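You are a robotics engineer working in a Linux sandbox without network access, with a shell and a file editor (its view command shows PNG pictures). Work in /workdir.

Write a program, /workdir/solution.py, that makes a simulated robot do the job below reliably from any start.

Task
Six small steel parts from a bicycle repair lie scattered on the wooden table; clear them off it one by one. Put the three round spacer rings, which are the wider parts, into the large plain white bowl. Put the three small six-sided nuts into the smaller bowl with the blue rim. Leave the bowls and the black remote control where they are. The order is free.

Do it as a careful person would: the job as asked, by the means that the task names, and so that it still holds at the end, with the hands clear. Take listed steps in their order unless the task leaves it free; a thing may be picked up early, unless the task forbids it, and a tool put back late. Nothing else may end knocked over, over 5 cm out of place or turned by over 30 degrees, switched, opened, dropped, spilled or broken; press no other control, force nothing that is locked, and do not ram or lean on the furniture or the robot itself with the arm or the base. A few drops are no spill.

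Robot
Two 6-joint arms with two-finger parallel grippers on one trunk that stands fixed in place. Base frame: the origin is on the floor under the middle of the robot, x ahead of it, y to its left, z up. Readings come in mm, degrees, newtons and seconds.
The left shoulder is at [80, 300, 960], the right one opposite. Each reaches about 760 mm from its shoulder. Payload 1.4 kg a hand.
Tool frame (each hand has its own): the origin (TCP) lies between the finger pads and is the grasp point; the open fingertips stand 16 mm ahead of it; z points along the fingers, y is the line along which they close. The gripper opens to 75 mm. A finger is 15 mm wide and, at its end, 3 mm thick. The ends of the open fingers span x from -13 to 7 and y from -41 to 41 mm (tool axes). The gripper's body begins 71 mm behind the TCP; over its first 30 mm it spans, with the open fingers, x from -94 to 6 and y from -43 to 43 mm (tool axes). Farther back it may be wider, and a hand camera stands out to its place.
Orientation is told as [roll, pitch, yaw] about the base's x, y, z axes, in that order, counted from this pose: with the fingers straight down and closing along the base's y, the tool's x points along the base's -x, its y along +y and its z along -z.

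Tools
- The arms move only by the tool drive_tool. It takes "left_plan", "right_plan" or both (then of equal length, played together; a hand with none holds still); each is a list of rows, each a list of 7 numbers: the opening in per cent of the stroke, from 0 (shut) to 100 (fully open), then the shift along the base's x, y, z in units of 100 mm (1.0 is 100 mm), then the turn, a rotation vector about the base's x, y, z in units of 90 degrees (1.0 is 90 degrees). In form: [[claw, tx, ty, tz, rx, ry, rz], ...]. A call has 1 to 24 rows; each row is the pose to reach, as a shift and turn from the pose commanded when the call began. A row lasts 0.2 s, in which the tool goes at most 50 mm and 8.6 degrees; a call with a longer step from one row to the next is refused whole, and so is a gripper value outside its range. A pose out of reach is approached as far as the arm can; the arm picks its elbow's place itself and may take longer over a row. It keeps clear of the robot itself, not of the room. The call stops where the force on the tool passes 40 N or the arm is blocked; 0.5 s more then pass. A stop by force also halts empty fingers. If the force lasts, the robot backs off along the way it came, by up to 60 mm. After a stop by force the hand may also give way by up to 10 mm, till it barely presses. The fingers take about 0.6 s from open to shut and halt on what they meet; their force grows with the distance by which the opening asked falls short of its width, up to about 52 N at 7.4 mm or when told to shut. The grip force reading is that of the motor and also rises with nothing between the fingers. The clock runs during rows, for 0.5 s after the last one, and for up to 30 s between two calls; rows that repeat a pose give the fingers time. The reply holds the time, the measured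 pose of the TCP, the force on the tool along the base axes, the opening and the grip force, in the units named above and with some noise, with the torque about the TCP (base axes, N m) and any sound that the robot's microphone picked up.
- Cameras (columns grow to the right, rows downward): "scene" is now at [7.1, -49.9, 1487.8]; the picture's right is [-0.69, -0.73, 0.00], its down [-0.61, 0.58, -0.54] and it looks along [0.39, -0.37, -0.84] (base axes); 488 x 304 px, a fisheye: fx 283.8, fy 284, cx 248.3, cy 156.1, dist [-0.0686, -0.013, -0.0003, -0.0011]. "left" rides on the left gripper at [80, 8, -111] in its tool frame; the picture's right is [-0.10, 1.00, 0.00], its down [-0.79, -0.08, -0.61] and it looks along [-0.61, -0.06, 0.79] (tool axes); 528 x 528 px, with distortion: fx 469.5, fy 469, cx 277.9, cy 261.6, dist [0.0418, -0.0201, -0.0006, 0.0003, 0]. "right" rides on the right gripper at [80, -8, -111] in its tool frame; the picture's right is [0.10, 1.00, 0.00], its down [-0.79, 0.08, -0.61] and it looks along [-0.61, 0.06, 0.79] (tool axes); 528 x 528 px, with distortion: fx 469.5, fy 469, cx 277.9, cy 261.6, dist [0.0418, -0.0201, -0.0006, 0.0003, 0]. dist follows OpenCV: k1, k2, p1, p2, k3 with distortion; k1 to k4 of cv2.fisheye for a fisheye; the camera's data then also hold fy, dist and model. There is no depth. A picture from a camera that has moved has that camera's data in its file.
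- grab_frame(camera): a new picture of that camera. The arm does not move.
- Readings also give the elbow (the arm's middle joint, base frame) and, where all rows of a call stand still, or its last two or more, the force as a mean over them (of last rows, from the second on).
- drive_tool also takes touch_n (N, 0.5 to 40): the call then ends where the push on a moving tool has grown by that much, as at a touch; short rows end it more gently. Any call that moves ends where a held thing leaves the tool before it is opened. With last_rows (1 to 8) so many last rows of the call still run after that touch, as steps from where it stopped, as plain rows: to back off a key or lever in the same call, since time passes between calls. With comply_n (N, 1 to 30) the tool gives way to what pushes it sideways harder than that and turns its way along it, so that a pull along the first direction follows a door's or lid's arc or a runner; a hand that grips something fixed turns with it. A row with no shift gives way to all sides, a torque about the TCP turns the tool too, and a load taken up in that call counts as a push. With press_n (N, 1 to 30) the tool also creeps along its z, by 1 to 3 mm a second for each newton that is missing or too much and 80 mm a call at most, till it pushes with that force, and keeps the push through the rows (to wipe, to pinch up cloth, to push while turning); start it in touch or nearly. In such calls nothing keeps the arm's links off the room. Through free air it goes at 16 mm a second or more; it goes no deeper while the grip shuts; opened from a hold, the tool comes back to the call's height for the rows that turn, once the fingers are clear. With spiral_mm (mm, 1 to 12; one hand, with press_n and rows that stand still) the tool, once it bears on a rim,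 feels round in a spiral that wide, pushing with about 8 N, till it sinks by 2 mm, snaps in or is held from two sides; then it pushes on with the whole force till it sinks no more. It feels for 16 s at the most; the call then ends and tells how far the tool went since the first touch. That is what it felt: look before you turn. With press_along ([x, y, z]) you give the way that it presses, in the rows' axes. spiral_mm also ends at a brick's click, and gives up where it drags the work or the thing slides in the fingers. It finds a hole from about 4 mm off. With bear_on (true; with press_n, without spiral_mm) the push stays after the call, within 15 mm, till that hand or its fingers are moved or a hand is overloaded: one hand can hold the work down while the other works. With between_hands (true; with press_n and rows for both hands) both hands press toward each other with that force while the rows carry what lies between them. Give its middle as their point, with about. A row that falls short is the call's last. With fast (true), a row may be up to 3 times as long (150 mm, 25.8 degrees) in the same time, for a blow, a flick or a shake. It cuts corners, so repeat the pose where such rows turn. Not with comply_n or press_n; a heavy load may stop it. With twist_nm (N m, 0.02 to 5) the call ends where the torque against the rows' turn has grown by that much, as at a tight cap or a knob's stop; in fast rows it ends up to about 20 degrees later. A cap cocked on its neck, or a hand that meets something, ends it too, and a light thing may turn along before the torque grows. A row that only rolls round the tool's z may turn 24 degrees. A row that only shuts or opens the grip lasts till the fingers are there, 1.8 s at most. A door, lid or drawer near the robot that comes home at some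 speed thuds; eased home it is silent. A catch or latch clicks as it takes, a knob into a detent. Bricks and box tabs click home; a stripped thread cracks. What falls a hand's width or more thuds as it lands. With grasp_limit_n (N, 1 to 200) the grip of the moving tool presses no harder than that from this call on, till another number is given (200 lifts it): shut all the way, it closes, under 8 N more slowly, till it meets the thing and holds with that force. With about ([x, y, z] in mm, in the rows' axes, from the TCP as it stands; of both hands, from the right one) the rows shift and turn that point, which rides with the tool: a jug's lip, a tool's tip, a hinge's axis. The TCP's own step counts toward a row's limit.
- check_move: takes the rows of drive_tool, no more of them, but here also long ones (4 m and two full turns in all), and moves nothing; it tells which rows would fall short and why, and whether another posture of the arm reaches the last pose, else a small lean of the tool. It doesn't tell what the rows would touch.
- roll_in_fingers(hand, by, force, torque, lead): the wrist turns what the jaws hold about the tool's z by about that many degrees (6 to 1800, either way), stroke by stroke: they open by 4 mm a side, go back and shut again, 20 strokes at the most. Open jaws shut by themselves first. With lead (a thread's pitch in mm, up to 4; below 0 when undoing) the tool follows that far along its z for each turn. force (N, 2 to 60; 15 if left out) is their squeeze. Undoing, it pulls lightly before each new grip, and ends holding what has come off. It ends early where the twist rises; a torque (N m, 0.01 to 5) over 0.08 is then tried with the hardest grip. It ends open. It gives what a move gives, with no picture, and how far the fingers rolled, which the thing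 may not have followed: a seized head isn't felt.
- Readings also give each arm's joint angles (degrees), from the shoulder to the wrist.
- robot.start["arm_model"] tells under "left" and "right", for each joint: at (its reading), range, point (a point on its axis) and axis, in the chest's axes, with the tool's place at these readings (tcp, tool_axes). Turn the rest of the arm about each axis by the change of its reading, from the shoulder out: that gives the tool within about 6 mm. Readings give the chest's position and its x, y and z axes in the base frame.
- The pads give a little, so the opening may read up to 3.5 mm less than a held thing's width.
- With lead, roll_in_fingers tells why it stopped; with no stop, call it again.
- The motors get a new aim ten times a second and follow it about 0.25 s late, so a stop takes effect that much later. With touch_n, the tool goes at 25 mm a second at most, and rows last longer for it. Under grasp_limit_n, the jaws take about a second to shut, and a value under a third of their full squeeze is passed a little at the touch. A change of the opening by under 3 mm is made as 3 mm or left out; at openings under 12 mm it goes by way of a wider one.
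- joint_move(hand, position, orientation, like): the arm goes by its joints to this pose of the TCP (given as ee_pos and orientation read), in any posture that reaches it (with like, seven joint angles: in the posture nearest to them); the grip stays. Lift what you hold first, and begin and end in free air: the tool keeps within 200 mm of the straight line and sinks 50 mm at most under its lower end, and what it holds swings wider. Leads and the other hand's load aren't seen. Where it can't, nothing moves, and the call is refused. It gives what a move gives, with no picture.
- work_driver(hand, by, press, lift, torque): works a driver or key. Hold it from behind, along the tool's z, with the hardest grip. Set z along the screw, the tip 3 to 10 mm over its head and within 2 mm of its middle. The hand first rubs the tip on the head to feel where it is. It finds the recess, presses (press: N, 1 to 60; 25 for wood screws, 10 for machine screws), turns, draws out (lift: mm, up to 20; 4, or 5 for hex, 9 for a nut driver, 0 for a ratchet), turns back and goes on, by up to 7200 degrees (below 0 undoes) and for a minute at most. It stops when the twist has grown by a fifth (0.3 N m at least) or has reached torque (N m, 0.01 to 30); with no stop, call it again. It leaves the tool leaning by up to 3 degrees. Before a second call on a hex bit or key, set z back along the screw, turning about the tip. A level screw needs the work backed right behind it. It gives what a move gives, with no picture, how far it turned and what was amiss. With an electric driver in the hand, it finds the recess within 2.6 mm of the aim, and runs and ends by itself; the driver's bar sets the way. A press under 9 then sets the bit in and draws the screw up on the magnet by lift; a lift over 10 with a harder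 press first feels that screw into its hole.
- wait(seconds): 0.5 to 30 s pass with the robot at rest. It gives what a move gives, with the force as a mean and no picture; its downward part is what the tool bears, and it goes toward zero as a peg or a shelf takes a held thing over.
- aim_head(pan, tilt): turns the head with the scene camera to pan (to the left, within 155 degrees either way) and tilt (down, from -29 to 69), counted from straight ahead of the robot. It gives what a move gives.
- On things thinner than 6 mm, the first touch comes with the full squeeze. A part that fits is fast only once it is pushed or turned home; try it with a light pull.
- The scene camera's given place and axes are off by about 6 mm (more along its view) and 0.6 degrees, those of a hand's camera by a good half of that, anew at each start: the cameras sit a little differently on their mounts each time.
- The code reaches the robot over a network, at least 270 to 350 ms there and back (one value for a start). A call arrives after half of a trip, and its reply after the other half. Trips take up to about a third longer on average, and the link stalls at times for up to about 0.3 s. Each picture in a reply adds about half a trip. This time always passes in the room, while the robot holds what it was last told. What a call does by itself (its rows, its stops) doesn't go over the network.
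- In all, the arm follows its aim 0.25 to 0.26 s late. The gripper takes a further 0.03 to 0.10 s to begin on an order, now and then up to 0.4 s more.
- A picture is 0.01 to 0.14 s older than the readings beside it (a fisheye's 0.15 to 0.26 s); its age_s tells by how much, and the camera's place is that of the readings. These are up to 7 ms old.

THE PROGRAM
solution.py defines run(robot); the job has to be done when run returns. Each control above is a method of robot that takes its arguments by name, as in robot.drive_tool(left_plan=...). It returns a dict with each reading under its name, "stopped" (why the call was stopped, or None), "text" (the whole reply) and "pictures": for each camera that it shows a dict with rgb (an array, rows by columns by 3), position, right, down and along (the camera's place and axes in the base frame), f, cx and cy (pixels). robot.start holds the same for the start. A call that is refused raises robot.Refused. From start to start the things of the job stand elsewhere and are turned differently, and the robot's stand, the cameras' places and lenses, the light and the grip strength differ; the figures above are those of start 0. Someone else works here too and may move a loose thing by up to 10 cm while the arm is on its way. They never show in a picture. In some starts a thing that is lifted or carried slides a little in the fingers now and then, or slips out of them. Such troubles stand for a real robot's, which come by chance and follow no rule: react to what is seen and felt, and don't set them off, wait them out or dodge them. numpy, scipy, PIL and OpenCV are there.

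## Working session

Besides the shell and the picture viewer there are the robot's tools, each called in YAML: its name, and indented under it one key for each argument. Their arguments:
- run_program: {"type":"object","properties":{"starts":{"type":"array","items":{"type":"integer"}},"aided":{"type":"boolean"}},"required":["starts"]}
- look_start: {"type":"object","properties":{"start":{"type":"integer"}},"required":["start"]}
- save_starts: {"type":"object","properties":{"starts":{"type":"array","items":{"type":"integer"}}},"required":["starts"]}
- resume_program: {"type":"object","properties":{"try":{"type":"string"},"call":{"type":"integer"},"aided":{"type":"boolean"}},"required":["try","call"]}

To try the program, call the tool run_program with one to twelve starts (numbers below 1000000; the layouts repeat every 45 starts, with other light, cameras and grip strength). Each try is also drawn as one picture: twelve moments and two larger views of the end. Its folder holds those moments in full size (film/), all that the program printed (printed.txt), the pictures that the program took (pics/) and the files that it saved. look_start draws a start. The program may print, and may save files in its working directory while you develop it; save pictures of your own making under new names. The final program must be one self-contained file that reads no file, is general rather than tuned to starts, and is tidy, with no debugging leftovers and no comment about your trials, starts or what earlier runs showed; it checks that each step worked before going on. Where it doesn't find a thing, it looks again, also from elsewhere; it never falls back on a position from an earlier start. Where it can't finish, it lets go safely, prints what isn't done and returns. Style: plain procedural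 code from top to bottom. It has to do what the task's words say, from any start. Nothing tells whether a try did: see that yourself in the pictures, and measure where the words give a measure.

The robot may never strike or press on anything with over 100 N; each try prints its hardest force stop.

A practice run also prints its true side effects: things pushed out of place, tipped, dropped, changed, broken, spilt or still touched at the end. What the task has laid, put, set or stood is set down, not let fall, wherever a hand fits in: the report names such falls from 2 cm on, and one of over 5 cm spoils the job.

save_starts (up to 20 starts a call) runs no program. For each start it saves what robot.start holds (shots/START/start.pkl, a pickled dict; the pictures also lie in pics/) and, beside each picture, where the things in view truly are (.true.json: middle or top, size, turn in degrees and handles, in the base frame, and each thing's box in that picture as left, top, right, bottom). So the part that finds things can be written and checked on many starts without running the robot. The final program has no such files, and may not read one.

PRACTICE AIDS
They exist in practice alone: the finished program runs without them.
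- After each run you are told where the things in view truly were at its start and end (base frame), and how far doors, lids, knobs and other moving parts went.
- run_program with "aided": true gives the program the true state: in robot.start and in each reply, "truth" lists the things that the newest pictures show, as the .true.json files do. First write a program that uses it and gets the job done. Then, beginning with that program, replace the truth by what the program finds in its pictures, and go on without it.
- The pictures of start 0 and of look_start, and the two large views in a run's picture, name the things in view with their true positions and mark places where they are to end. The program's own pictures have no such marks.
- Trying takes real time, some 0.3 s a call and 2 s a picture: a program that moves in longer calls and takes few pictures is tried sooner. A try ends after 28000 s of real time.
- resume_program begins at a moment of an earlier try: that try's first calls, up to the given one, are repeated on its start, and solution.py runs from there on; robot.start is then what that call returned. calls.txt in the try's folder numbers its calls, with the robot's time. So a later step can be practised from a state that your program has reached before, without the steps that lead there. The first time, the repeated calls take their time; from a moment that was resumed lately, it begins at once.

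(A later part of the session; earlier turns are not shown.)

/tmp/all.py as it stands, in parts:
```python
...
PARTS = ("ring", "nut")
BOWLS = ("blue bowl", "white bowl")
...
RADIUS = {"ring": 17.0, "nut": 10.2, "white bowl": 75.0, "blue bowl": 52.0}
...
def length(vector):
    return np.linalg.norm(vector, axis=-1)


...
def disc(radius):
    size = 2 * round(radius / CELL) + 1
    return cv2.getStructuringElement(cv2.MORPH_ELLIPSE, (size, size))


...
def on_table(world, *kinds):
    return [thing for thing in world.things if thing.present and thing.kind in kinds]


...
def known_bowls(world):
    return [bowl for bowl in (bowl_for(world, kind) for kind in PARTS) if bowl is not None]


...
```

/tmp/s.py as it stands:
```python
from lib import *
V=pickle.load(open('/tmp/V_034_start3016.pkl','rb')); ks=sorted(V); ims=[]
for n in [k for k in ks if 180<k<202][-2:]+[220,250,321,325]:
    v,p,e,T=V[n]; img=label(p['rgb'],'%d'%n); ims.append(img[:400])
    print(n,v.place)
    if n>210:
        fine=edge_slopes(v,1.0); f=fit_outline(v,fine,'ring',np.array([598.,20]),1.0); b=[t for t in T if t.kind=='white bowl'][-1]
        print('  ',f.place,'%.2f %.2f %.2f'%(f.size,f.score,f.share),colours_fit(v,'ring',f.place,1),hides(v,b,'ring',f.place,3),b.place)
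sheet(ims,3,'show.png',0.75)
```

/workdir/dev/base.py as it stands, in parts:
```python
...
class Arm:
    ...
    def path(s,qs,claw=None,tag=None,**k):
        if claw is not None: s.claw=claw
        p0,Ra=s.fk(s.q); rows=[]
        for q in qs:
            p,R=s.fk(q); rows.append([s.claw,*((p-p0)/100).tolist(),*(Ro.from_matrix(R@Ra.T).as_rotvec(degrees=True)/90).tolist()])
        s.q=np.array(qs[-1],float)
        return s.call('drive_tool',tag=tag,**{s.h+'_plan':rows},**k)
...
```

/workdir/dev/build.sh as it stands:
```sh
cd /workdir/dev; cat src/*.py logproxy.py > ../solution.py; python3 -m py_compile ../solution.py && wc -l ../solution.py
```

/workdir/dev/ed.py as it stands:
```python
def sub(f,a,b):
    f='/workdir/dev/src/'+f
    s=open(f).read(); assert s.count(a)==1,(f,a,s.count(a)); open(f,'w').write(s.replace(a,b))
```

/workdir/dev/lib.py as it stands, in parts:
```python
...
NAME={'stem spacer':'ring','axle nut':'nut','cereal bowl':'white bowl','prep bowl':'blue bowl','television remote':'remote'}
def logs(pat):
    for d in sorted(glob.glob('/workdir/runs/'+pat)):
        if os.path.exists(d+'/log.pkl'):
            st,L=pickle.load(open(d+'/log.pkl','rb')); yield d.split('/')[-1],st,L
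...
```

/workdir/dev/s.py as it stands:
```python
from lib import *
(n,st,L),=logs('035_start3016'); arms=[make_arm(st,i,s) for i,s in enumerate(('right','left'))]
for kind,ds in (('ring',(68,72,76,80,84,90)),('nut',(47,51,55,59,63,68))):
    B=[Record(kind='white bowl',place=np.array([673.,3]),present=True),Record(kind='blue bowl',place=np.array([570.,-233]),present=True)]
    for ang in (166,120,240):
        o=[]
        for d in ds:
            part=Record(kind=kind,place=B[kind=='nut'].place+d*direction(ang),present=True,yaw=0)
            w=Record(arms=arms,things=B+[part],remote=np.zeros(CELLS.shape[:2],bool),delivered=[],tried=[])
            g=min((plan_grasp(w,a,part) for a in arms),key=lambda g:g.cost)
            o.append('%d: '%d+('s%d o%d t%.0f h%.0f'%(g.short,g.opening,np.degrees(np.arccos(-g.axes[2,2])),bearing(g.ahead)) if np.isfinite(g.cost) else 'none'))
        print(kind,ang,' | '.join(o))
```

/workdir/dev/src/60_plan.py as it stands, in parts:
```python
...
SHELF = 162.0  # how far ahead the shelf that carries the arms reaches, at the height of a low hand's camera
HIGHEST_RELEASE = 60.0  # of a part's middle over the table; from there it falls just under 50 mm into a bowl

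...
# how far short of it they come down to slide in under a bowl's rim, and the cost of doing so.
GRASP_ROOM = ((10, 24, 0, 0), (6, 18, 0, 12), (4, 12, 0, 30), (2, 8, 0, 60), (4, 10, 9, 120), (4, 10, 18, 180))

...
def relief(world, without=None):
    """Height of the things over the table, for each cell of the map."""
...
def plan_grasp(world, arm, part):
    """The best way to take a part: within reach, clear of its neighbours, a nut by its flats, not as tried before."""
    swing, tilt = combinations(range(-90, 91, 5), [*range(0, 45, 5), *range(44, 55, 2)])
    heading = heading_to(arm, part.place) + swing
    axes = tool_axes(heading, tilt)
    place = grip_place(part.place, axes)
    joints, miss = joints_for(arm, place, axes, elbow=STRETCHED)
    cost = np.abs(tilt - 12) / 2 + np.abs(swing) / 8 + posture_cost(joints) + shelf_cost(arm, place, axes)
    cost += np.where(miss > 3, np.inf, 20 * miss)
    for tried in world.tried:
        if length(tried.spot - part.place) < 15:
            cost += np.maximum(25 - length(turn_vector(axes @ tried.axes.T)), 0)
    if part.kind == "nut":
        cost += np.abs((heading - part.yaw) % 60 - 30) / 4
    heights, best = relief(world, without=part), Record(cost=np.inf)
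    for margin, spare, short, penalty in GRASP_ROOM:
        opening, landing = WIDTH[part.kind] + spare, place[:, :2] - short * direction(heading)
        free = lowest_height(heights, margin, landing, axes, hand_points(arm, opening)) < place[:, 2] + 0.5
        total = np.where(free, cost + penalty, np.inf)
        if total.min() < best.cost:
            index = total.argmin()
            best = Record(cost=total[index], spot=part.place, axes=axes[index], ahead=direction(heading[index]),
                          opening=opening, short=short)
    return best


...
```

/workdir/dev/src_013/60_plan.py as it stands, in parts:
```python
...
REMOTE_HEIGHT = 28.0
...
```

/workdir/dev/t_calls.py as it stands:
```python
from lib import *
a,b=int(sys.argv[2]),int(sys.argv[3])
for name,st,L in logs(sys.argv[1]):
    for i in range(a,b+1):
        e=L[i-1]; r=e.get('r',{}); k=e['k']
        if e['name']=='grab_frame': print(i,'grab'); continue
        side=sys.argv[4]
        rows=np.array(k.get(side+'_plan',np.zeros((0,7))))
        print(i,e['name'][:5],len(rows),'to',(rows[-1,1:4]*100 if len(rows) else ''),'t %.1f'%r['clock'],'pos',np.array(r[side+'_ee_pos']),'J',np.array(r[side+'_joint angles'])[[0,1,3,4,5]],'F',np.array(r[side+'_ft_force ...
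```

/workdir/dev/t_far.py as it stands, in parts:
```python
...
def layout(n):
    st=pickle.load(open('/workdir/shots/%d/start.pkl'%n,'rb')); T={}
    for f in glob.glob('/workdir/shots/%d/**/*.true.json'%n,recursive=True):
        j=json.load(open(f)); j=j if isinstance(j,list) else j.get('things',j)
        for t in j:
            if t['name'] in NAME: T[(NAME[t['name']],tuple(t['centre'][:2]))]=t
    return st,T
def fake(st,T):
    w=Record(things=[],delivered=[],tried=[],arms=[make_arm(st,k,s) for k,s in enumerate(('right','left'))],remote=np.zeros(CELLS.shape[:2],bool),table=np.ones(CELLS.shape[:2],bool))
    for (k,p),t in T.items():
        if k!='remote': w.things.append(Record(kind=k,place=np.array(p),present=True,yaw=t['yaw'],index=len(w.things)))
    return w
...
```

View /workdir/view/show.png

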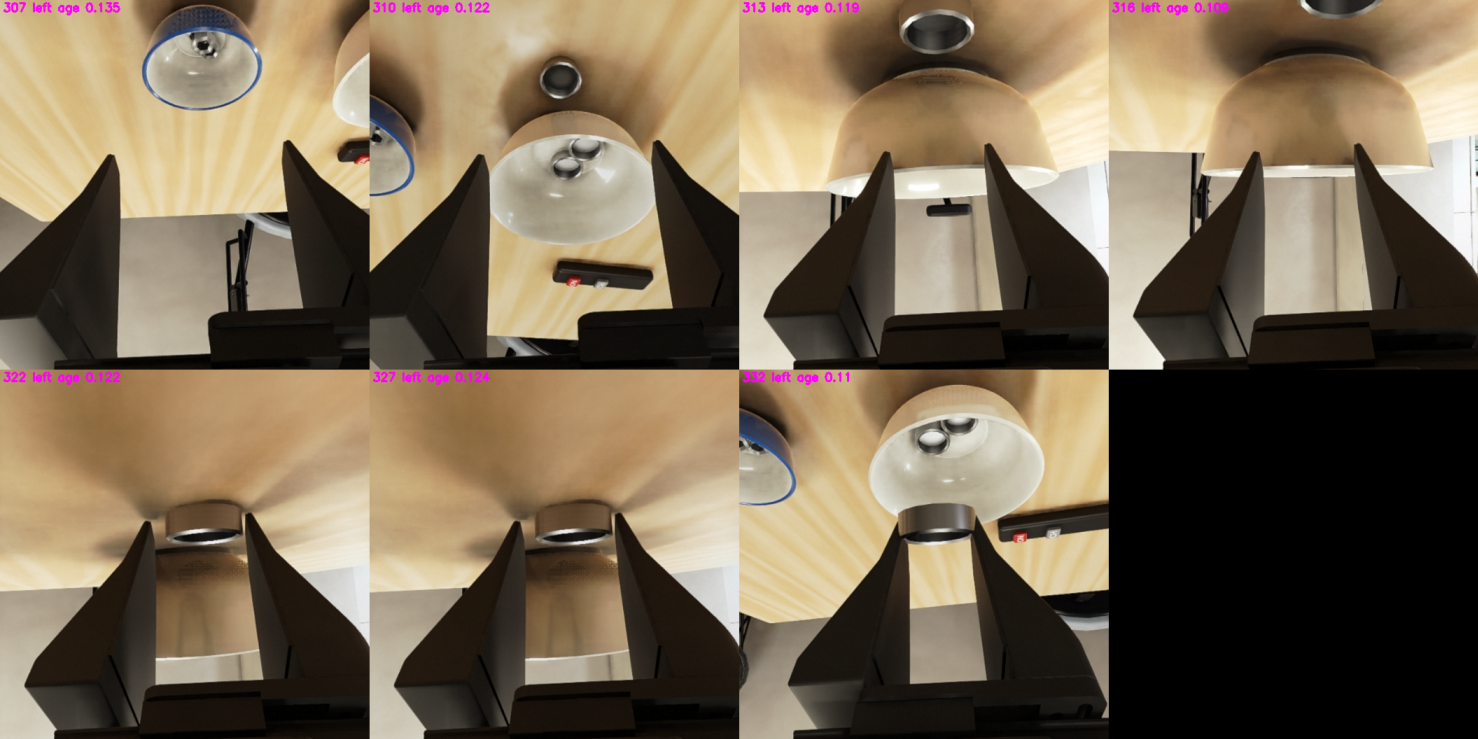

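```bash
cd /workdir/dev; export OMP_NUM_THREADS=1 OPENBLAS_NUM_THREADS=1; grep -n "" ../runs/038_start3017/notes.txt | sed -n 30,60p;  python3 t_calls.py 038_start3017 147 168 left
```

```text
30:  92 look left seen ['b5', 'n6', 'n7', 'n8']
31:  95 look left seen ['n7', 'n8']
32:  98 look left seen ['n7']
33: 104 look left seen ['n7']
34: 105 pick left nut 7 [439.4   1.2] OK present True width 20.7 elbow 65.7 cost 4.2 open 46.0 head -63 tilt 10
35: 109 TUCKED nut 49.1 [537.8  50.7]
36: 115 overview [[380.0, 328.0], [392.0, 132.0], [488.0, 392.0], [538.0, 206.0], [558.0, -186.0], [568.0, 156.0], [570.0, -74.0], [588.0, 38.0]]
37: 118 look right seen ['n6', 'n8']
38: 121 look right seen ['n6', 'n8']
39: 124 look right seen ['n8']
40: 130 look right seen ['n8']
41: 131 pick right nut 8 [ 535.5 -182.1] OK present True width 20.7 elbow 59.7 cost 4.0 open 46.0 head 33 tilt 10
42: 134 look right seen ['w9', 'b10', 'n11'] NEW b10 [588.6  20.8] NEW n11 [536.4  47.8] GONE b5
43: 142 release OK 18.0 head 16 tilt 36 [589.8  18.4 788.3]
44: 147 look left seen ['n6', 'b10', 'n11']
45: 150 look left seen ['n6', 'b10', 'n11']
46: 153 look left seen ['n6']
47: 159 look left seen []
48: 160 pick left nut 11 [535.4  49.2] OK present True width 20.7 elbow 95.1 cost 76.1 open 30.0 head -28 tilt 40
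49: 164 look left seen ['n6', 'b12'] NEW b12 [619.    5.7] GONE b10
50: 176 release OK 21.5 head -13 tilt 40 [612.2   7.3 794. ]
51: 181 look right seen ['n6', 'b12']
52: 184 look right seen ['n6', 'b12']
53: 187 look right seen ['n6', 'b12']
54: 193 look right seen ['n6']
55: 194 pick right nut 6 [548.1 -72.5] OK present True width 21.1 elbow 55.2 cost 7.7 open 46.0 head 50 tilt 20
56: 197 look right seen ['w9', 'b12']
57: 205 release OK 25.3 head 29 tilt 40 [607.3   3.2 796.3]
58: 210 look left seen ['r2', 'r3', 'w9']
59: 213 look left seen ['r3']
60: 216 look left seen ['r3']
147 grab
148 drive 17 to [ 25.8 -52.2 -83.8] t 266.9 pos [536.6  34.9 847.3] J [28.2 39.3 90.9  6.7 87.4] F [-0.4  0.7  2.3] w 30.8 
149 wait 0 to  t 268.6 pos [536.5  34.9 847.1] J [28.2 39.3 90.9  6.7 87.4] F [0.2 0.3 0.6] w 30.8 
150 grab
151 drive 5 to [ -1.    1.1 -40.7] t 271.9 pos [548.7  28.4 830. ] J [28.3 42.1 92.8 -2.1 87.7] F [-1.   1.1  7.9] w 30.8 
152 wait 0 to  t 273.5 pos [548.7  28.4 830. ] J [28.3 42.1 92.9 -2.2 87.7] F [-0.4  2.   6.8] w 30.8 
153 grab
154 drive 5 to [ -0.8   0.1 -14.5] t 276.3 pos [541.   32.8 799.6] J [28.3 44.8 94.6 -4.5 87.8] F [0.1 0.  2.6] w 30.8 
155 drive 4 to [ -8.3   3.4 -15.5] t 278.0 pos [533.8  36.3 785.7] J [28.6 45.9 95.  -3.9 88.5] F [-3.4  2.7  3.1] w 30.8 
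156 drive 4 to [-1.4 -0.7 -2.2] t 279.7 pos [533.7  35.9 785.7] J [28.6 45.9 95.  -3.9 88.4] F [-1.9  2.2  2.9] w 30.8 
157 drive 4 to [ 1.9 -1.7 -0.1] t 281.4 pos [534.4  35.  785.5] J [28.5 46.  95.  -4.4 88.2] F [-1.8  1.   4.4] w 30.8 
158 wait 0 to  t 283.1 pos [534.5  34.9 785.6] J [28.5 46.1 95.  -4.5 88.2] F [-1.6  1.1  6.2] w 30.8 
159 grab
160 drive 1 to [0. 0. 0.] t 285.6 pos [534.9  34.5 785.4] J [28.6 46.1 95.  -4.7 88.2] F [-3.8  2.7  4.4] w 20.7 
161 drive 4 to [-0.3  0.2 12.1] t 287.3 pos [535.   34.6 786.6] J [28.6 46.  94.9 -4.3 88.2] F [-1.3  0.8 -1. ] w 20.7 
162 drive 17 to [ 13.5  -1.2 156.6] t 292.7 pos [537.6  36.2 940. ] J [28.2 49.4 45.2 56.9 88. ] F [-8.9  4.3 -3.3] w 20.7 
163 wait 0 to  t 294.3 pos [537.7  36.2 940. ] J [28.2 49.4 45.1 56.9 88. ] F [-7.4  3.8 -2.7] w 20.7 
164 grab
165 drive 11 to [ 77.8 -46.  -69.2] t 299.8 pos [617.4  -9.  871.9] J [30.3 63.2 40.5 34.2 98.4] F [-10.8   6.7  -1.7] w 20.7 
166 drive 4 to [-0.  0. -0.] t 301.4 pos [617.4  -9.1 872.2] J [30.3 63.2 40.5 34.2 98.4] F [-8.6  5.8 -0.6] w 20.7 
167 drive 12 to [ -0.2  -0.5 -64.6] t 304.7 pos [618.7 -11.6 812.7] J [30.5 66.6 47.5 23.7 98.8] F [ 0.9 -0.3  1.6] w 20.7 
168 wait 0 to  t 306.4 pos [618.6 -11.6 812.5] J [30.5 66.6 47.6 23.7 98.8] F [1.5 1.  1.1] w 20.7 
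```

```bash
cd /workdir/dev; export OMP_NUM_THREADS=1 OPENBLAS_NUM_THREADS=1; echo before; python3 s.py; cat > /tmp/e.py <<'E'
import sys; sys.path.insert(0,'/workdir/dev')
from ed import sub
sub('60_plan.py','(2, 8, 0, 60), (4, 10, 9, 120), (4, 10, 18, 180))','(2, 8, 0, 60), (4, 12, 14, 90), (4, 12, 28, 150))')
sub('60_plan.py','''    heights, best = relief(world, without=part), Record(cost=np.inf)
''','''    heights, best = relief(world, without=part), Record(cost=np.inf)
    heights = np.maximum(heights, cv2.dilate(heights * (heights > REMOTE_HEIGHT), disc(RIM_BERTH)))
''')
sub('60_plan.py','''HIGHEST_RELEASE = 60.0''','''RIM_BERTH = 6.0  # the further margin from a bowl's rim; a fingertip that caught it would drag the bowl along
HIGHEST_RELEASE = 60.0''')
E
python3 /tmp/e.py; sed -i 's/(68,72,76,80,84,90)/(66,70,76,82,88,94,100,108)/; s/(47,51,55,59,63,68)/(44,48,54,60,66,72,78,86)/' s.py; echo after; python3 s.py
```

```text
before
ring 166 68: s18 o44 t44 h-17 | 72: s18 o44 t40 h-17 | 76: s9 o44 t44 h-12 | 80: s9 o44 t40 h-12 | 84: s0 o46 t46 h-12 | 90: s0 o58 t44 h-18
ring 120 68: s18 o44 t44 h-57 | 72: s18 o44 t44 h-52 | 76: s9 o44 t44 h-62 | 80: s9 o44 t44 h-57 | 84: s0 o46 t46 h-61 | 90: s0 o58 t44 h-56
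ring 240 68: none | 72: none | 76: s18 o44 t46 h42 | 80: s18 o44 t44 h42 | 84: s9 o44 t44 h67 | 90: s0 o42 t50 h42
nut 166 47: s18 o32 t35 h-15 | 51: s18 o32 t30 h-15 | 55: s9 o32 t35 h-15 | 59: s0 o30 t40 h-15 | 63: s0 o40 t35 h-15 | 68: s0 o46 t35 h-14
nut 120 47: s18 o32 t40 h-48 | 51: s18 o32 t35 h-47 | 55: s9 o32 t52 h-50 | 59: s0 o30 t40 h-61 | 63: s0 o40 t35 h-61 | 68: s0 o46 t50 h-55
nut 240 47: s18 o32 t40 h48 | 51: s18 o32 t40 h38 | 55: s9 o32 t40 h52 | 59: s0 o30 t40 h57 | 63: s0 o40 t40 h57 | 68: s0 o46 t40 h56
after
ring 166 66: s28 o46 t44 h-22 | 70: s28 o46 t40 h-22 | 76: s14 o46 t46 h-12 | 82: s14 o46 t40 h-12 | 88: s0 o42 t46 h-13 | 94: s0 o52 t44 h-18 | 100: s0 o58 t40 h-13 | 108: s0 o58 t35 h-13
ring 120 66: s28 o46 t44 h-52 | 70: s28 o46 t44 h-47 | 76: s14 o46 t46 h-62 | 82: s14 o46 t44 h-52 | 88: s0 o42 t46 h-56 | 94: s0 o52 t44 h-56 | 100: s0 o58 t40 h-60 | 108: s0 o58 t40 h-50
ring 240 66: none | 70: none | 76: s28 o46 t44 h37 | 82: s28 o46 t40 h37 | 88: s14 o46 t48 h37 | 94: s14 o46 t44 h36 | 100: s0 o52 t40 h66 | 108: s0 o52 t35 h61
nut 166 44: s28 o34 t35 h-21 | 48: s28 o34 t25 h-15 | 54: s14 o34 t40 h-20 | 60: s14 o34 t30 h-15 | 66: s0 o30 t40 h-19 | 72: s0 o46 t35 h-14 | 78: s0 o46 t35 h-19 | 86: s0 o46 t25 h-18
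nut 120 44: s28 o34 t40 h-43 | 48: s28 o34 t40 h-37 | 54: s14 o34 t54 h-55 | 60: s14 o34 t52 h-40 | 66: s0 o30 t50 h-55 | 72: s0 o46 t50 h-60 | 78: s0 o46 t46 h-45 | 86: s0 o46 t10 h107
nut 240 44: s28 o34 t40 h43 | 48: s28 o34 t40 h38 | 54: s14 o34 t40 h57 | 60: s14 o34 t44 h37 | 66: s0 o30 t40 h56 | 72: s0 o46 t40 h61 | 78: s0 o46 t35 h55 | 86: s0 o46 t35 h44
```

```bash
cd /workdir/dev; cat t_plan.py; cat inject.py; cat t_end.py; cat t_bowls.py; cat odd.sh
```

```text
from t_far import *
import multiprocessing as mp
def job(n):
    st,T=layout(n); w=fake(st,T); out=[]
    for part in on_table(w,*PARTS):
        if bowl_for(w,part.kind) is None: continue
        res=[]
        for arm in w.arms:
            g=plan_grasp(w,arm,part)
            r=plan_drop_off(w,arm,part.kind,g.axes if np.isfinite(g.cost) else tool_axes(0.,12.))
            res.append((g,r))
        rel=np.array([r.cost for g,r in res]); c=np.array([g.cost for g,r in res])+2*np.minimum(rel,200+rel.min())
        k=c.argmin(); g,r=res[k]; arm=w.arms[k]
        if not np.isfinite(c[k]): out.append('%s NONE %s'%(part.kind,part.place)); continue
        j=joints_for(arm,grip_place(part.place,g.axes),g.axes,elbow=STRETCHED)[0]; j2=joints_for(arm,r.place,r.axes,elbow=STRETCHED)[0]
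        out.append('%s%s g%.0f e%.0f>'%(part.kind[0],'RL'[k],g.cost,j[2])+('%.0f t%.0f e%.0f'%(r.over_table,r.tilt,j2[2]) if np.isfinite(r.cost) else 'RELAY'))
    return '%d '%n+' | '.join(out)
if __name__=='__main__':
    with mp.Pool(2) as P:
        for l in P.imap(job,[int(a) for a in sys.argv[1:]] or range(45)): print(l)

# forced drops, to practise the recovery
DROPS = {}
_carry = carry
def carry(world, arm, kind, grasp, goal):
    if world.__dict__.setdefault('seed', None) is None:
        world.seed = np.random.default_rng(int(abs(world.robot.start['right_joint angles'][0] * 1000 + world.robot.start['pictures']['scene']['position'][0] * 100)))
        world.drops = {'ring': 2, 'nut': 1}
    if world.drops[kind] and holds(arm, kind):
        world.drops[kind] -= 1
        DROPS['share'] = world.seed.uniform(0.15, 0.7)
    return _carry(world, arm, kind, grasp, goal)
_drive_rows = drive_rows
def drive_rows(world, arm, joints):
    if 'share' in DROPS and len(joints) >= 4:
        k = max(int(DROPS.pop('share') * len(joints)), 1)
        start, start_axes = chain(arm, arm.command)[:2]
        places, axes = chain(arm, joints)[:2]
        claw = np.zeros(len(joints)); claw[k:k + 2] = 70
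        rows = np.column_stack([claw, (places - start) / 100, turn_vector(axes @ start_axes.T) / 90])
        note('DROP at', places[k])
        r = move(world, arm, joints[-1], world.robot.drive_tool, grasp_limit_n=GRIP_FORCE, **{arm.side + "_plan": rows.tolist()})
        _drive_rows(world, arm, arm.command[None]); rest(world, arm)
        return False
    return _drive_rows(world, arm, joints)
import sys,glob
from PIL import Image, ImageDraw
ds=sorted(glob.glob('/workdir/runs/'+sys.argv[1]))
W,H=480,220
sheet=Image.new('RGB',(W*3,H*((len(ds)+2)//3)))
for i,d in enumerate(ds):
    im=Image.open(sorted(glob.glob(d+'/film/*'))[-1]).convert('RGB').crop((140,80,500,245)).resize((W,H),Image.LANCZOS)
    ImageDraw.Draw(im).text((4,4),d.split('/')[-1],fill=(255,0,255))
    sheet.paste(im,((i%3)*W,(i//3)*H))
sheet.save('/workdir/view/end.png')
"""Crops of the hand pictures taken after the last overview."""
import sys,glob,os
from PIL import Image, ImageDraw
ds=sorted(glob.glob('/workdir/runs/'+sys.argv[1]))
S=190
sheet=Image.new('RGB',(S*8,S*((len(ds)+1)//2)))
for i,d in enumerate(ds):
    fs=sorted(glob.glob(d+'/pics/*.png'),key=lambda f:int(os.path.basename(f).split('_')[0]))
    last=max(k for k,f in enumerate(fs) if 'scene' in f)
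    for j,f in enumerate(fs[last+1:][-4:]):
        im=Image.open(f).convert('RGB').crop((278-115,0,278+115,230)).rotate(180).resize((S,S),Image.LANCZOS)
        ImageDraw.Draw(im).text((3,3),d[-4:]+' '+os.path.basename(f)[:-4],fill=(255,0,255))
        sheet.paste(im,(((i%2)*4+j)*S,(i//2)*S))
sheet.save('/workdir/view/bowls.png')
cd /workdir/runs; for d in $1; do grep -E -B1 "FAILED|STOPPED|REFUSED|SWEEP|NO ARM" $d/notes.txt | grep -v "^--" | cut -c1-130 | sed "s/^/${d##*start}/"; done
```

```bash
cd /workdir/dev; export OMP_NUM_THREADS=1 OPENBLAS_NUM_THREADS=1; cat t_far.py | head -30; cat > t_near.py <<'E'
from t_far import *
out=[]
for n in range(45):
    st,T=layout(n); w=fake(st,T)
    for b in known_bowls(w):
        for p in on_table(w,*PARTS): out.append((round(float(length(p.place-b.place)-RADIUS[b.kind]),1),n,p.kind,b.kind))
print(sorted(out)[:12])
# parts picked in logged runs: distance from rims
import re
o=[]
for f in glob.glob('/workdir/runs/0[23]*/notes.txt'):
    if '038_' in f: continue
    for m in re.finditer(r'pick (\w+) (\w+) \d+ \[(.*?)\] (\w+).*cost ([\d.]+) open ([\d.]+)',open(f).read()):
        if float(m[6])<{'ring':58,'nut':46}[m[2]]: o.append((f.split('/')[-2],m[2],m[4],m[5],m[6]))
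print(len(o),o)
E
timeout 500 python3 t_near.py
```

```text
from lib import *
def layout(n):
    st=pickle.load(open('/workdir/shots/%d/start.pkl'%n,'rb')); T={}
    for f in glob.glob('/workdir/shots/%d/**/*.true.json'%n,recursive=True):
        j=json.load(open(f)); j=j if isinstance(j,list) else j.get('things',j)
        for t in j:
            if t['name'] in NAME: T[(NAME[t['name']],tuple(t['centre'][:2]))]=t
    return st,T
def fake(st,T):
    w=Record(things=[],delivered=[],tried=[],arms=[make_arm(st,k,s) for k,s in enumerate(('right','left'))],remote=np.zeros(CELLS.shape[:2],bool),table=np.ones(CELLS.shape[:2],bool))
    for (k,p),t in T.items():
        if k!='remote': w.things.append(Record(kind=k,place=np.array(p),present=True,yaw=t['yaw'],index=len(w.things)))
    return w
if __name__=='__main__':
    st,T=layout(25); w=fake(st,T); a=w.arms[1]
    print(a.point,a.limits.T,st['arm_model']['left']['range'],a.tcp)
    for n in range(45):
        st,T=layout(n); w=fake(st,T); out=[]
        for b in on_table(w,*BOWLS):
            d=[length(b.place-a.point[0,:2]) for a in w.arms]
            if min(d)>640: out.append((b.kind,b.place,round(min(d))))
        for b in on_table(w,*PARTS):
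            d=[length(b.place-a.point[0,:2]) for a in w.arms]
            if min(d)>640: out.append((b.kind,b.place,round(min(d))))
        if out: print(n,out)
[(39.2, 37, 'nut', 'blue bowl'), (42.5, 17, 'nut', 'blue bowl'), (42.9, 40, 'nut', 'blue bowl'), (43.2, 40, 'nut', 'blue bowl'), (44.6, 17, 'nut', 'blue bowl'), (44.6, 42, 'ring', 'white bowl'), (46.4, 32, 'nut', 'blue bowl'), (47.9, 1, 'nut', 'blue bowl'), (48.2, 32, 'nut', 'blue bowl'), (49.5, 2, 'nut', 'blue bowl'), (50.2, 19, 'ring', 'white bowl'), (53.0, 40, 'ring', 'blue bowl')]
3 [('027_start2065', 'nut', 'OK', '14.8', '40.0'), ('030_start2155', 'nut', 'OK', '14.8', '40.0'), ('037_start3016', 'ring', 'OK', '137.3', '44.0')]
```

```bash
cd /workdir; sh dev/build.sh; cat dev/inject2.py >> solution.py; python3 -m py_compile solution.py
```

```text
1247 ../solution.py
```

run_program:
  starts: [3019,3017,3012,3021,3005,3008]
  aided: true

```text
start 3019: the program ran to its end; ended at 655 s after 357 calls; force stops 0; side effects: none; picture: runs/039_start3019/film.png
truly, at the start (base frame, mm): stem spacer middle [445.0, 349.0, 765.0], turned 153.0 degrees; cereal bowl middle [601.0, 224.0, 796.0], turned 158.0 degrees; stem spacer middle [441.0, 224.0, 765.0], turned 177.0 degrees; stem spacer middle [450.0, 135.0, 765.0], turned -136.0 degrees; axle nut middle [659.0, -85.0, 764.0], turned -67.0 degrees; prep bowl middle [609.0, 38.0, 786.0], turned -107.0 degrees; axle nut middle [473.0, -38.0, 764.0], turned 66.0 degrees; axle nut middle [608.0, -103.0, 764.0], turned 101.0 degrees
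truly, at the end (base frame, mm): stem spacer middle [620.0, 224.0, 772.0], turned 137.0 degrees; cereal bowl middle [601.0, 223.0, 796.0], turned 159.0 degrees; stem spacer middle [602.0, 204.0, 777.0], turned 123.0 degrees; stem spacer middle [583.0, 236.0, 772.0], turned -129.0 degrees; axle nut middle [616.0, 46.0, 779.0], turned -30.0 degrees; prep bowl middle [612.0, 39.0, 786.0], turned -101.0 degrees; axle nut middle [604.0, 34.0, 771.0], turned 71.0 degrees; axle nut middle [618.0, 50.0, 771.0], turned 129.0 degrees
truly, parts that move: remote power button slides from 0 (shut) to 4 (open) mm: -0 at the start, -0 to -0 on the way, -0 at the end; remote channel button slides from 0 (shut) to 4 (open) mm: -0 at the start, -0 to -0 on the way, -0 at the end
The rings are in the white bowl.
The nuts are in the blue bowl.

start 3017: the program ran to its end; ended at 803 s after 449 calls; force stops 0; side effects: none; picture: runs/039_start3017/film.png
truly, at the start (base frame, mm): stem spacer middle [470.0, 382.0, 765.0], turned -123.0 degrees; cereal bowl middle [582.0, 203.0, 796.0], turned -58.0 degrees; stem spacer middle [365.0, 322.0, 765.0], turned -137.0 degrees; stem spacer middle [388.0, 139.0, 765.0], turned 120.0 degrees; axle nut middle [553.0, -78.0, 764.0], turned -99.0 degrees; prep bowl middle [583.0, 19.0, 786.0], turned -93.0 degrees; axle nut middle [445.0, -1.0, 764.0], turned -155.0 degrees; axle nut middle [541.0, -187.0, 764.0], turned 65.0 degrees
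truly, at the end (base frame, mm): stem spacer middle [569.0, 216.0, 772.0], turned -142.0 degrees; cereal bowl middle [585.0, 200.0, 796.0], turned -56.0 degrees; stem spacer middle [580.0, 184.0, 778.0], turned -155.0 degrees; axle nut middle [601.0, 7.0, 775.0], turned -89.0 degrees; prep bowl middle [603.0, 11.0, 786.0], turned -90.0 degrees; axle nut middle [591.0, 21.0, 771.0], turned -143.0 degrees; axle nut middle [613.0, 25.0, 771.0], turned 77.0 degrees
truly, parts that move: remote power button slides from 0 (shut) to 4 (open) mm: -0 at the start, -0 to -0 on the way, -0 at the end; remote channel button slides from 0 (shut) to 4 (open) mm: -0 at the start, -0 to -0 on the way, -0 at the end
The rings are in the white bowl.
The nuts are in the blue bowl.

start 3012: the program ran to its end; ended at 596 s after 316 calls; force stops 0; side effects: none; picture: runs/039_start3012/film.png
truly, at the start (base frame, mm): stem spacer middle [457.0, 347.0, 765.0], turned 149.0 degrees; cereal bowl middle [545.0, 116.0, 796.0], turned -88.0 degrees; stem spacer middle [393.0, 177.0, 765.0], turned 152.0 degrees; stem spacer middle [428.0, 91.0, 765.0], turned 152.0 degrees; axle nut middle [448.0, -78.0, 764.0], turned -88.0 degrees; prep bowl middle [585.0, -54.0, 786.0], turned 178.0 degrees; axle nut middle [384.0, -100.0, 764.0], turned -78.0 degrees; axle nut middle [471.0, 0.0, 764.0], turned 146.0 degrees
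truly, at the end (base frame, mm): stem spacer middle [549.0, 125.0, 772.0], turned 120.0 degrees; cereal bowl middle [563.0, 113.0, 796.0], turned -87.0 degrees; stem spacer middle [559.0, 93.0, 778.0], turned 155.0 degrees; stem spacer middle [579.0, 110.0, 772.0], turned 121.0 degrees; axle nut middle [604.0, -50.0, 771.0], turned -54.0 degrees; prep bowl middle [592.0, -52.0, 786.0], turned -180.0 degrees; axle nut middle [583.0, -61.0, 776.0], turned -38.0 degrees; axle nut middle [580.0, -46.0, 771.0], turned 77.0 degrees
truly, parts that move: remote channel button slides from 0 (shut) to 4 (open) mm: -0 at the start, -0 to -0 on the way, -0 at the end; remote power button slides from 0 (shut) to 4 (open) mm: -0 at the start, -0 to -0 on the way, -0 at the end
The rings are in the white bowl.
The nuts are in the blue bowl.

start 3021: the program ran to its end; ended at 567 s after 286 calls; force stops 0; side effects: none; picture: runs/039_start3021/film.png
truly, at the start (base frame, mm): stem spacer middle [558.0, 172.0, 765.0], turned -71.0 degrees; cereal bowl middle [498.0, -36.0, 796.0], turned -77.0 degrees; stem spacer middle [343.0, 77.0, 765.0], turned 8.0 degrees; stem spacer middle [308.0, -76.0, 765.0], turned 9.0 degrees; axle nut middle [321.0, -155.0, 764.0], turned 120.0 degrees; prep bowl middle [515.0, -201.0, 786.0], turned 2.0 degrees; axle nut middle [370.0, -158.0, 764.0], turned 139.0 degrees; axle nut middle [429.0, -302.0, 764.0], turned -30.0 degrees
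truly, at the end (base frame, mm): stem spacer middle [499.0, -43.0, 772.0], turned -93.0 degrees; cereal bowl middle [511.0, -28.0, 796.0], turned -80.0 degrees; stem spacer middle [529.0, -29.0, 772.0], turned -21.0 degrees; stem spacer middle [512.0, -8.0, 777.0], turned -20.0 degrees; axle nut middle [521.0, -214.0, 775.0], turned 91.0 degrees; prep bowl middle [523.0, -201.0, 786.0], turned 0.0 degrees; axle nut middle [532.0, -201.0, 771.0], turned 87.0 degrees; axle nut middle [509.0, -197.0, 771.0], turned -25.0 degrees
truly, parts that move: remote power button slides from 0 (shut) to 4 (open) mm: -0 at the start, -0 to -0 on the way, -0 at the end; remote channel button slides from 0 (shut) to 4 (open) mm: -0 at the start, -0 to -0 on the way, -0 at the end
The rings are in the white bowl.
The nuts are in the blue bowl.

start 3005: the program ran to its end; ended at 795 s after 420 calls; force stops 0; side effects: none; picture: runs/039_start3005/film.png
truly, at the start (base frame, mm): stem spacer middle [537.0, 361.0, 765.0], turned 118.0 degrees; cereal bowl middle [607.0, 202.0, 796.0], turned 179.0 degrees; stem spacer middle [445.0, 212.0, 765.0], turned -145.0 degrees; stem spacer middle [455.0, 95.0, 765.0], turned 123.0 degrees; axle nut middle [610.0, -152.0, 764.0], turned 30.0 degrees; prep bowl middle [646.0, -17.0, 786.0], turned 89.0 degrees; axle nut middle [565.0, 88.0, 764.0], turned -62.0 degrees; axle nut middle [506.0, -3.0, 764.0], turned -144.0 degrees
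truly, at the end (base frame, mm): stem spacer middle [613.0, 215.0, 772.0], turned 135.0 degrees; cereal bowl middle [626.0, 203.0, 796.0], turned 177.0 degrees; stem spacer middle [624.0, 184.0, 778.0], turned -140.0 degrees; axle nut middle [665.0, -13.0, 775.0], turned 34.0 degrees; prep bowl middle [662.0, -31.0, 786.0], turned 78.0 degrees; axle nut middle [677.0, -24.0, 771.0], turned -86.0 degrees; axle nut middle [668.0, -43.0, 771.0], turned -163.0 degrees
truly, parts that move: remote channel button slides from 0 (shut) to 4 (open) mm: -0 at the start, -0 to -0 on the way, -0 at the end; remote power button slides from 0 (shut) to 4 (open) mm: -0 at the start, -0 to -0 on the way, -0 at the end
The rings are in the white bowl.
The nuts are in the blue bowl.

start 3008: the program ran to its end; ended at 749 s after 432 calls; force stops 0; side effects: none; picture: runs/039_start3008/film.png
truly, at the start (base frame, mm): stem spacer middle [556.0, 93.0, 765.0], turned -16.0 degrees; cereal bowl middle [601.0, -124.0, 796.0], turned -122.0 degrees; stem spacer middle [430.0, -44.0, 765.0], turned -154.0 degrees; stem spacer middle [538.0, -265.0, 765.0], turned 73.0 degrees; axle nut middle [552.0, -532.0, 764.0], turned 97.0 degrees; prep bowl middle [706.0, -373.0, 786.0], turned -125.0 degrees; axle nut middle [484.0, -371.0, 764.0], turned -117.0 degrees; axle nut middle [420.0, -400.0, 764.0], turned 51.0 degrees
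truly, at the end (base frame, mm): stem spacer middle [612.0, -137.0, 779.0], turned -71.0 degrees; cereal bowl middle [615.0, -119.0, 796.0], turned -120.0 degrees; stem spacer middle [624.0, -118.0, 772.0], turned -162.0 degrees; stem spacer middle [595.0, -109.0, 777.0], turned 85.0 degrees; prep bowl middle [719.0, -372.0, 786.0], turned -126.0 degrees; axle nut middle [727.0, -373.0, 787.0], turned 76.0 degrees
truly, parts that move: remote channel button slides from 0 (shut) to 4 (open) mm: -0 at the start, -0 to -0 on the way, -0 at the end; remote power button slides from 0 (shut) to 4 (open) mm: -0 at the start, -0 to -0 on the way, -0 at the end
The rings are in the white bowl.
The nuts are in the blue bowl.
```

```bash
cd /workdir/dev; export OMP_NUM_THREADS=1 OPENBLAS_NUM_THREADS=1; cat > t_bmove.py <<'E'
from lib import *
for name,st,L in logs(sys.argv[1]):
    last={}; ev=[]
    for i,e in enumerate(L):
        for t in e.get('r',{}).get('truth',[]) or []:
            k=NAME.get(t['name'])
            if k in BOWLS:
                p=np.array(t['centre'][:2])
                if k in last and length(p-last[k][1])>2.5: ev.append((i+1,'%s moved %.0f between %d and %d'%(k,length(p-last[k][1]),last[k][0],i+1)))
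                last[k]=(i+1,p)
    for l in open('/workdir/runs/%s/notes.txt'%name):
        if 'TUCK' in l or ('pick' in l and float(l.split('cost ')[1].split()[0])>55): ev.append((int(l.split()[0]),l.strip()[:120]))
    print(name); [print('   ',t) for _,t in sorted(ev)]
E
python3 t_bmove.py "039_*"
```

```text
Traceback (most recent call last):
  File "/workdir/dev/t_bmove.py", line 12, in <module>
    if 'TUCK' in l or ('pick' in l and float(l.split('cost ')[1].split()[0])>55): ev.append((int(l.split()[0]),l.strip()[:120]))
                                             ~~~~~~~~~~~~~~~~^^^
IndexError: list index out of range
```

```bash
cd /workdir/dev; export OMP_NUM_THREADS=1 OPENBLAS_NUM_THREADS=1; sed -i "s/('pick' in l and float(l.split('cost ')\[1\].split()\[0\])>55)/('pick' in l and ('cost ' not in l or float(l.split('cost ')[1].split()[0])>55))/" t_bmove.py; python3 t_bmove.py "039_*"
```

```text
039_start3005
    48 pick right nut 7 [501.5  -1. ] FAILED present False width 45.0 elbow 47.6
    blue bowl moved 12 between 71 and 72
    74 TUCKED nut 49.8 [607.   18.9]
    blue bowl moved 4 between 151 and 152
    blue bowl moved 3 between 152 and 153
    163 pick left nut 15 [616.1  16.3] OK present True width 20.9 elbow 59.7 cost 106.1 open 34.0 head -37 tilt 40
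    blue bowl moved 5 between 178 and 179
    199 TUCKED ring 76.7 [533.2 175.6]
    white bowl moved 10 between 376 and 377
    white bowl moved 4 between 377 and 378
    383 pick left ring 2 [537.3 176.4] OK present True width 28.7 elbow 98.8 cost 165.3 open 46.0 head 15 tilt 35
039_start3008
    blue bowl moved 6 between 57 and 58
    60 TUCKED nut 57.3 [ 643.3 -368.1]
    blue bowl moved 6 between 162 and 163
    169 pick right nut 11 [ 651.2 -372.7] OK present True width 20.7 elbow 63.4 cost 105.4 open 34.0 head 3 tilt 35
    white bowl moved 9 between 203 and 204
    206 TUCKED ring 70.0 [ 525.3 -135.8]
    320 pick right ring 0 [ 519.  -126.5] OK present True width 28.6 elbow 109.6 cost 104.6 open 46.0 head 15 tilt 40
039_start3012
    60 TUCKED nut 59.6 [525.4 -58.7]
    139 pick right nut 12 [529.3 -56.5] OK present True width 20.7 elbow 85.6 cost 106.4 open 34.0 head 7 tilt 35
    193 TUCKED ring 75.0 [476.3 152.9]
    white bowl moved 9 between 275 and 276
    282 pick left ring 13 [478.1 154.4] OK present True width 28.7 elbow 119.5 cost 162.1 open 46.0 head -24 tilt 35
    white bowl moved 4 between 281 and 282
039_start3017
    92 pick left nut 7 [439.9   6.4] FAILED present False width 47.2 elbow 64.6
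    blue bowl moved 14 between 121 and 122
    124 TUCKED nut 49.1 [537.2  53.9]
    blue bowl moved 3 between 168 and 169
    175 pick left nut 12 [537.9  57.7] OK present True width 20.7 elbow 79.7 cost 100.5 open 34.0 head -32 tilt 30
    260 TUCKED ring 83.4 [491.6 223.1]
    418 pick left ring 14 [495. 220.] OK present True width 32.4 elbow 127.5 cost 106.0 open 46.0 head -10 tilt 44
    white bowl moved 3 between 417 and 418
039_start3019
    90 TUCKED nut 57.2 [564.  69.]
    blue bowl moved 4 between 133 and 134
    139 pick left nut 10 [557.7  68.9] FAILED present True width 0.0 elbow 78.8
    blue bowl moved 5 between 138 and 139
    blue bowl moved 3 between 213 and 214
    blue bowl moved 3 between 214 and 215
    237 TUCKED ring 81.9 [521.5 198.7]
    326 pick left ring 12 [528.2 197.2] OK present True width 28.9 elbow 110.3 cost 110.8 open 46.0 head 18 tilt 46
039_start3021
    54 TUCKED nut 56.9 [ 468.9 -174.8]
    132 TUCKED ring 78.4 [448.9 -89.1]
    168 pick right nut 13 [ 468.6 -185.1] OK present True width 18.4 elbow 116.9 cost 110.3 open 34.0 head -19 tilt 35
    blue bowl moved 5 between 167 and 168
    white bowl moved 8 between 216 and 217
    white bowl moved 4 between 217 and 218
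    228 pick right ring 14 [454.5 -90.5] OK present True width 32.0 elbow 115.9 cost 163.4 open 46.0 head 43 tilt 35
```

```bash
cd /workdir; cp -r dev/src dev/src_039; cat dev/src/*.py > solution.py; python3 -m py_compile solution.py; awk 'length>120{print FILENAME": "FNR": "length}' solution.py; wc -l solution.py; grep -n "print(\|open(\|pickle\|truth\|note(" solution.py; python3 - <<'E'
import ast,collections
src=open('/workdir/solution.py').read(); t=ast.parse(src)
loads=collections.Counter(n.id for n in ast.walk(t) if isinstance(n,ast.Name) and isinstance(n.ctx,ast.Load))
for n in t.body:
    if isinstance(n,ast.FunctionDef):
        if not loads[n.name] and n.name!='run': print('unused function',n.name)
        L={x.id for x in ast.walk(n) if isinstance(x,ast.Name) and isinstance(x.ctx,ast.Load)}
        S={x.id for x in ast.walk(n) if isinstance(x,ast.Name) and isinstance(x.ctx,ast.Store)}|{a.arg for a in n.args.args}
        if S-L-{'_'}: print(n.name,'unused',S-L-{'_'})
    if isinstance(n,ast.Assign):
        for x in ast.walk(n.targets[0]):
            if isinstance(x,ast.Name) and not loads[x.id]: print('unused const',x.id)
E
```

```text
1168 solution.py
1137:            print(f"Not done: the {BOWL_FOR[kind]} was not found.")
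1139:            print(f"Not done: of the {kind}s, {seen} still lie on the table and {unseen} could not be found.")
1141:            print(f"The {kind}s are in the {BOWL_FOR[kind]}.")
```

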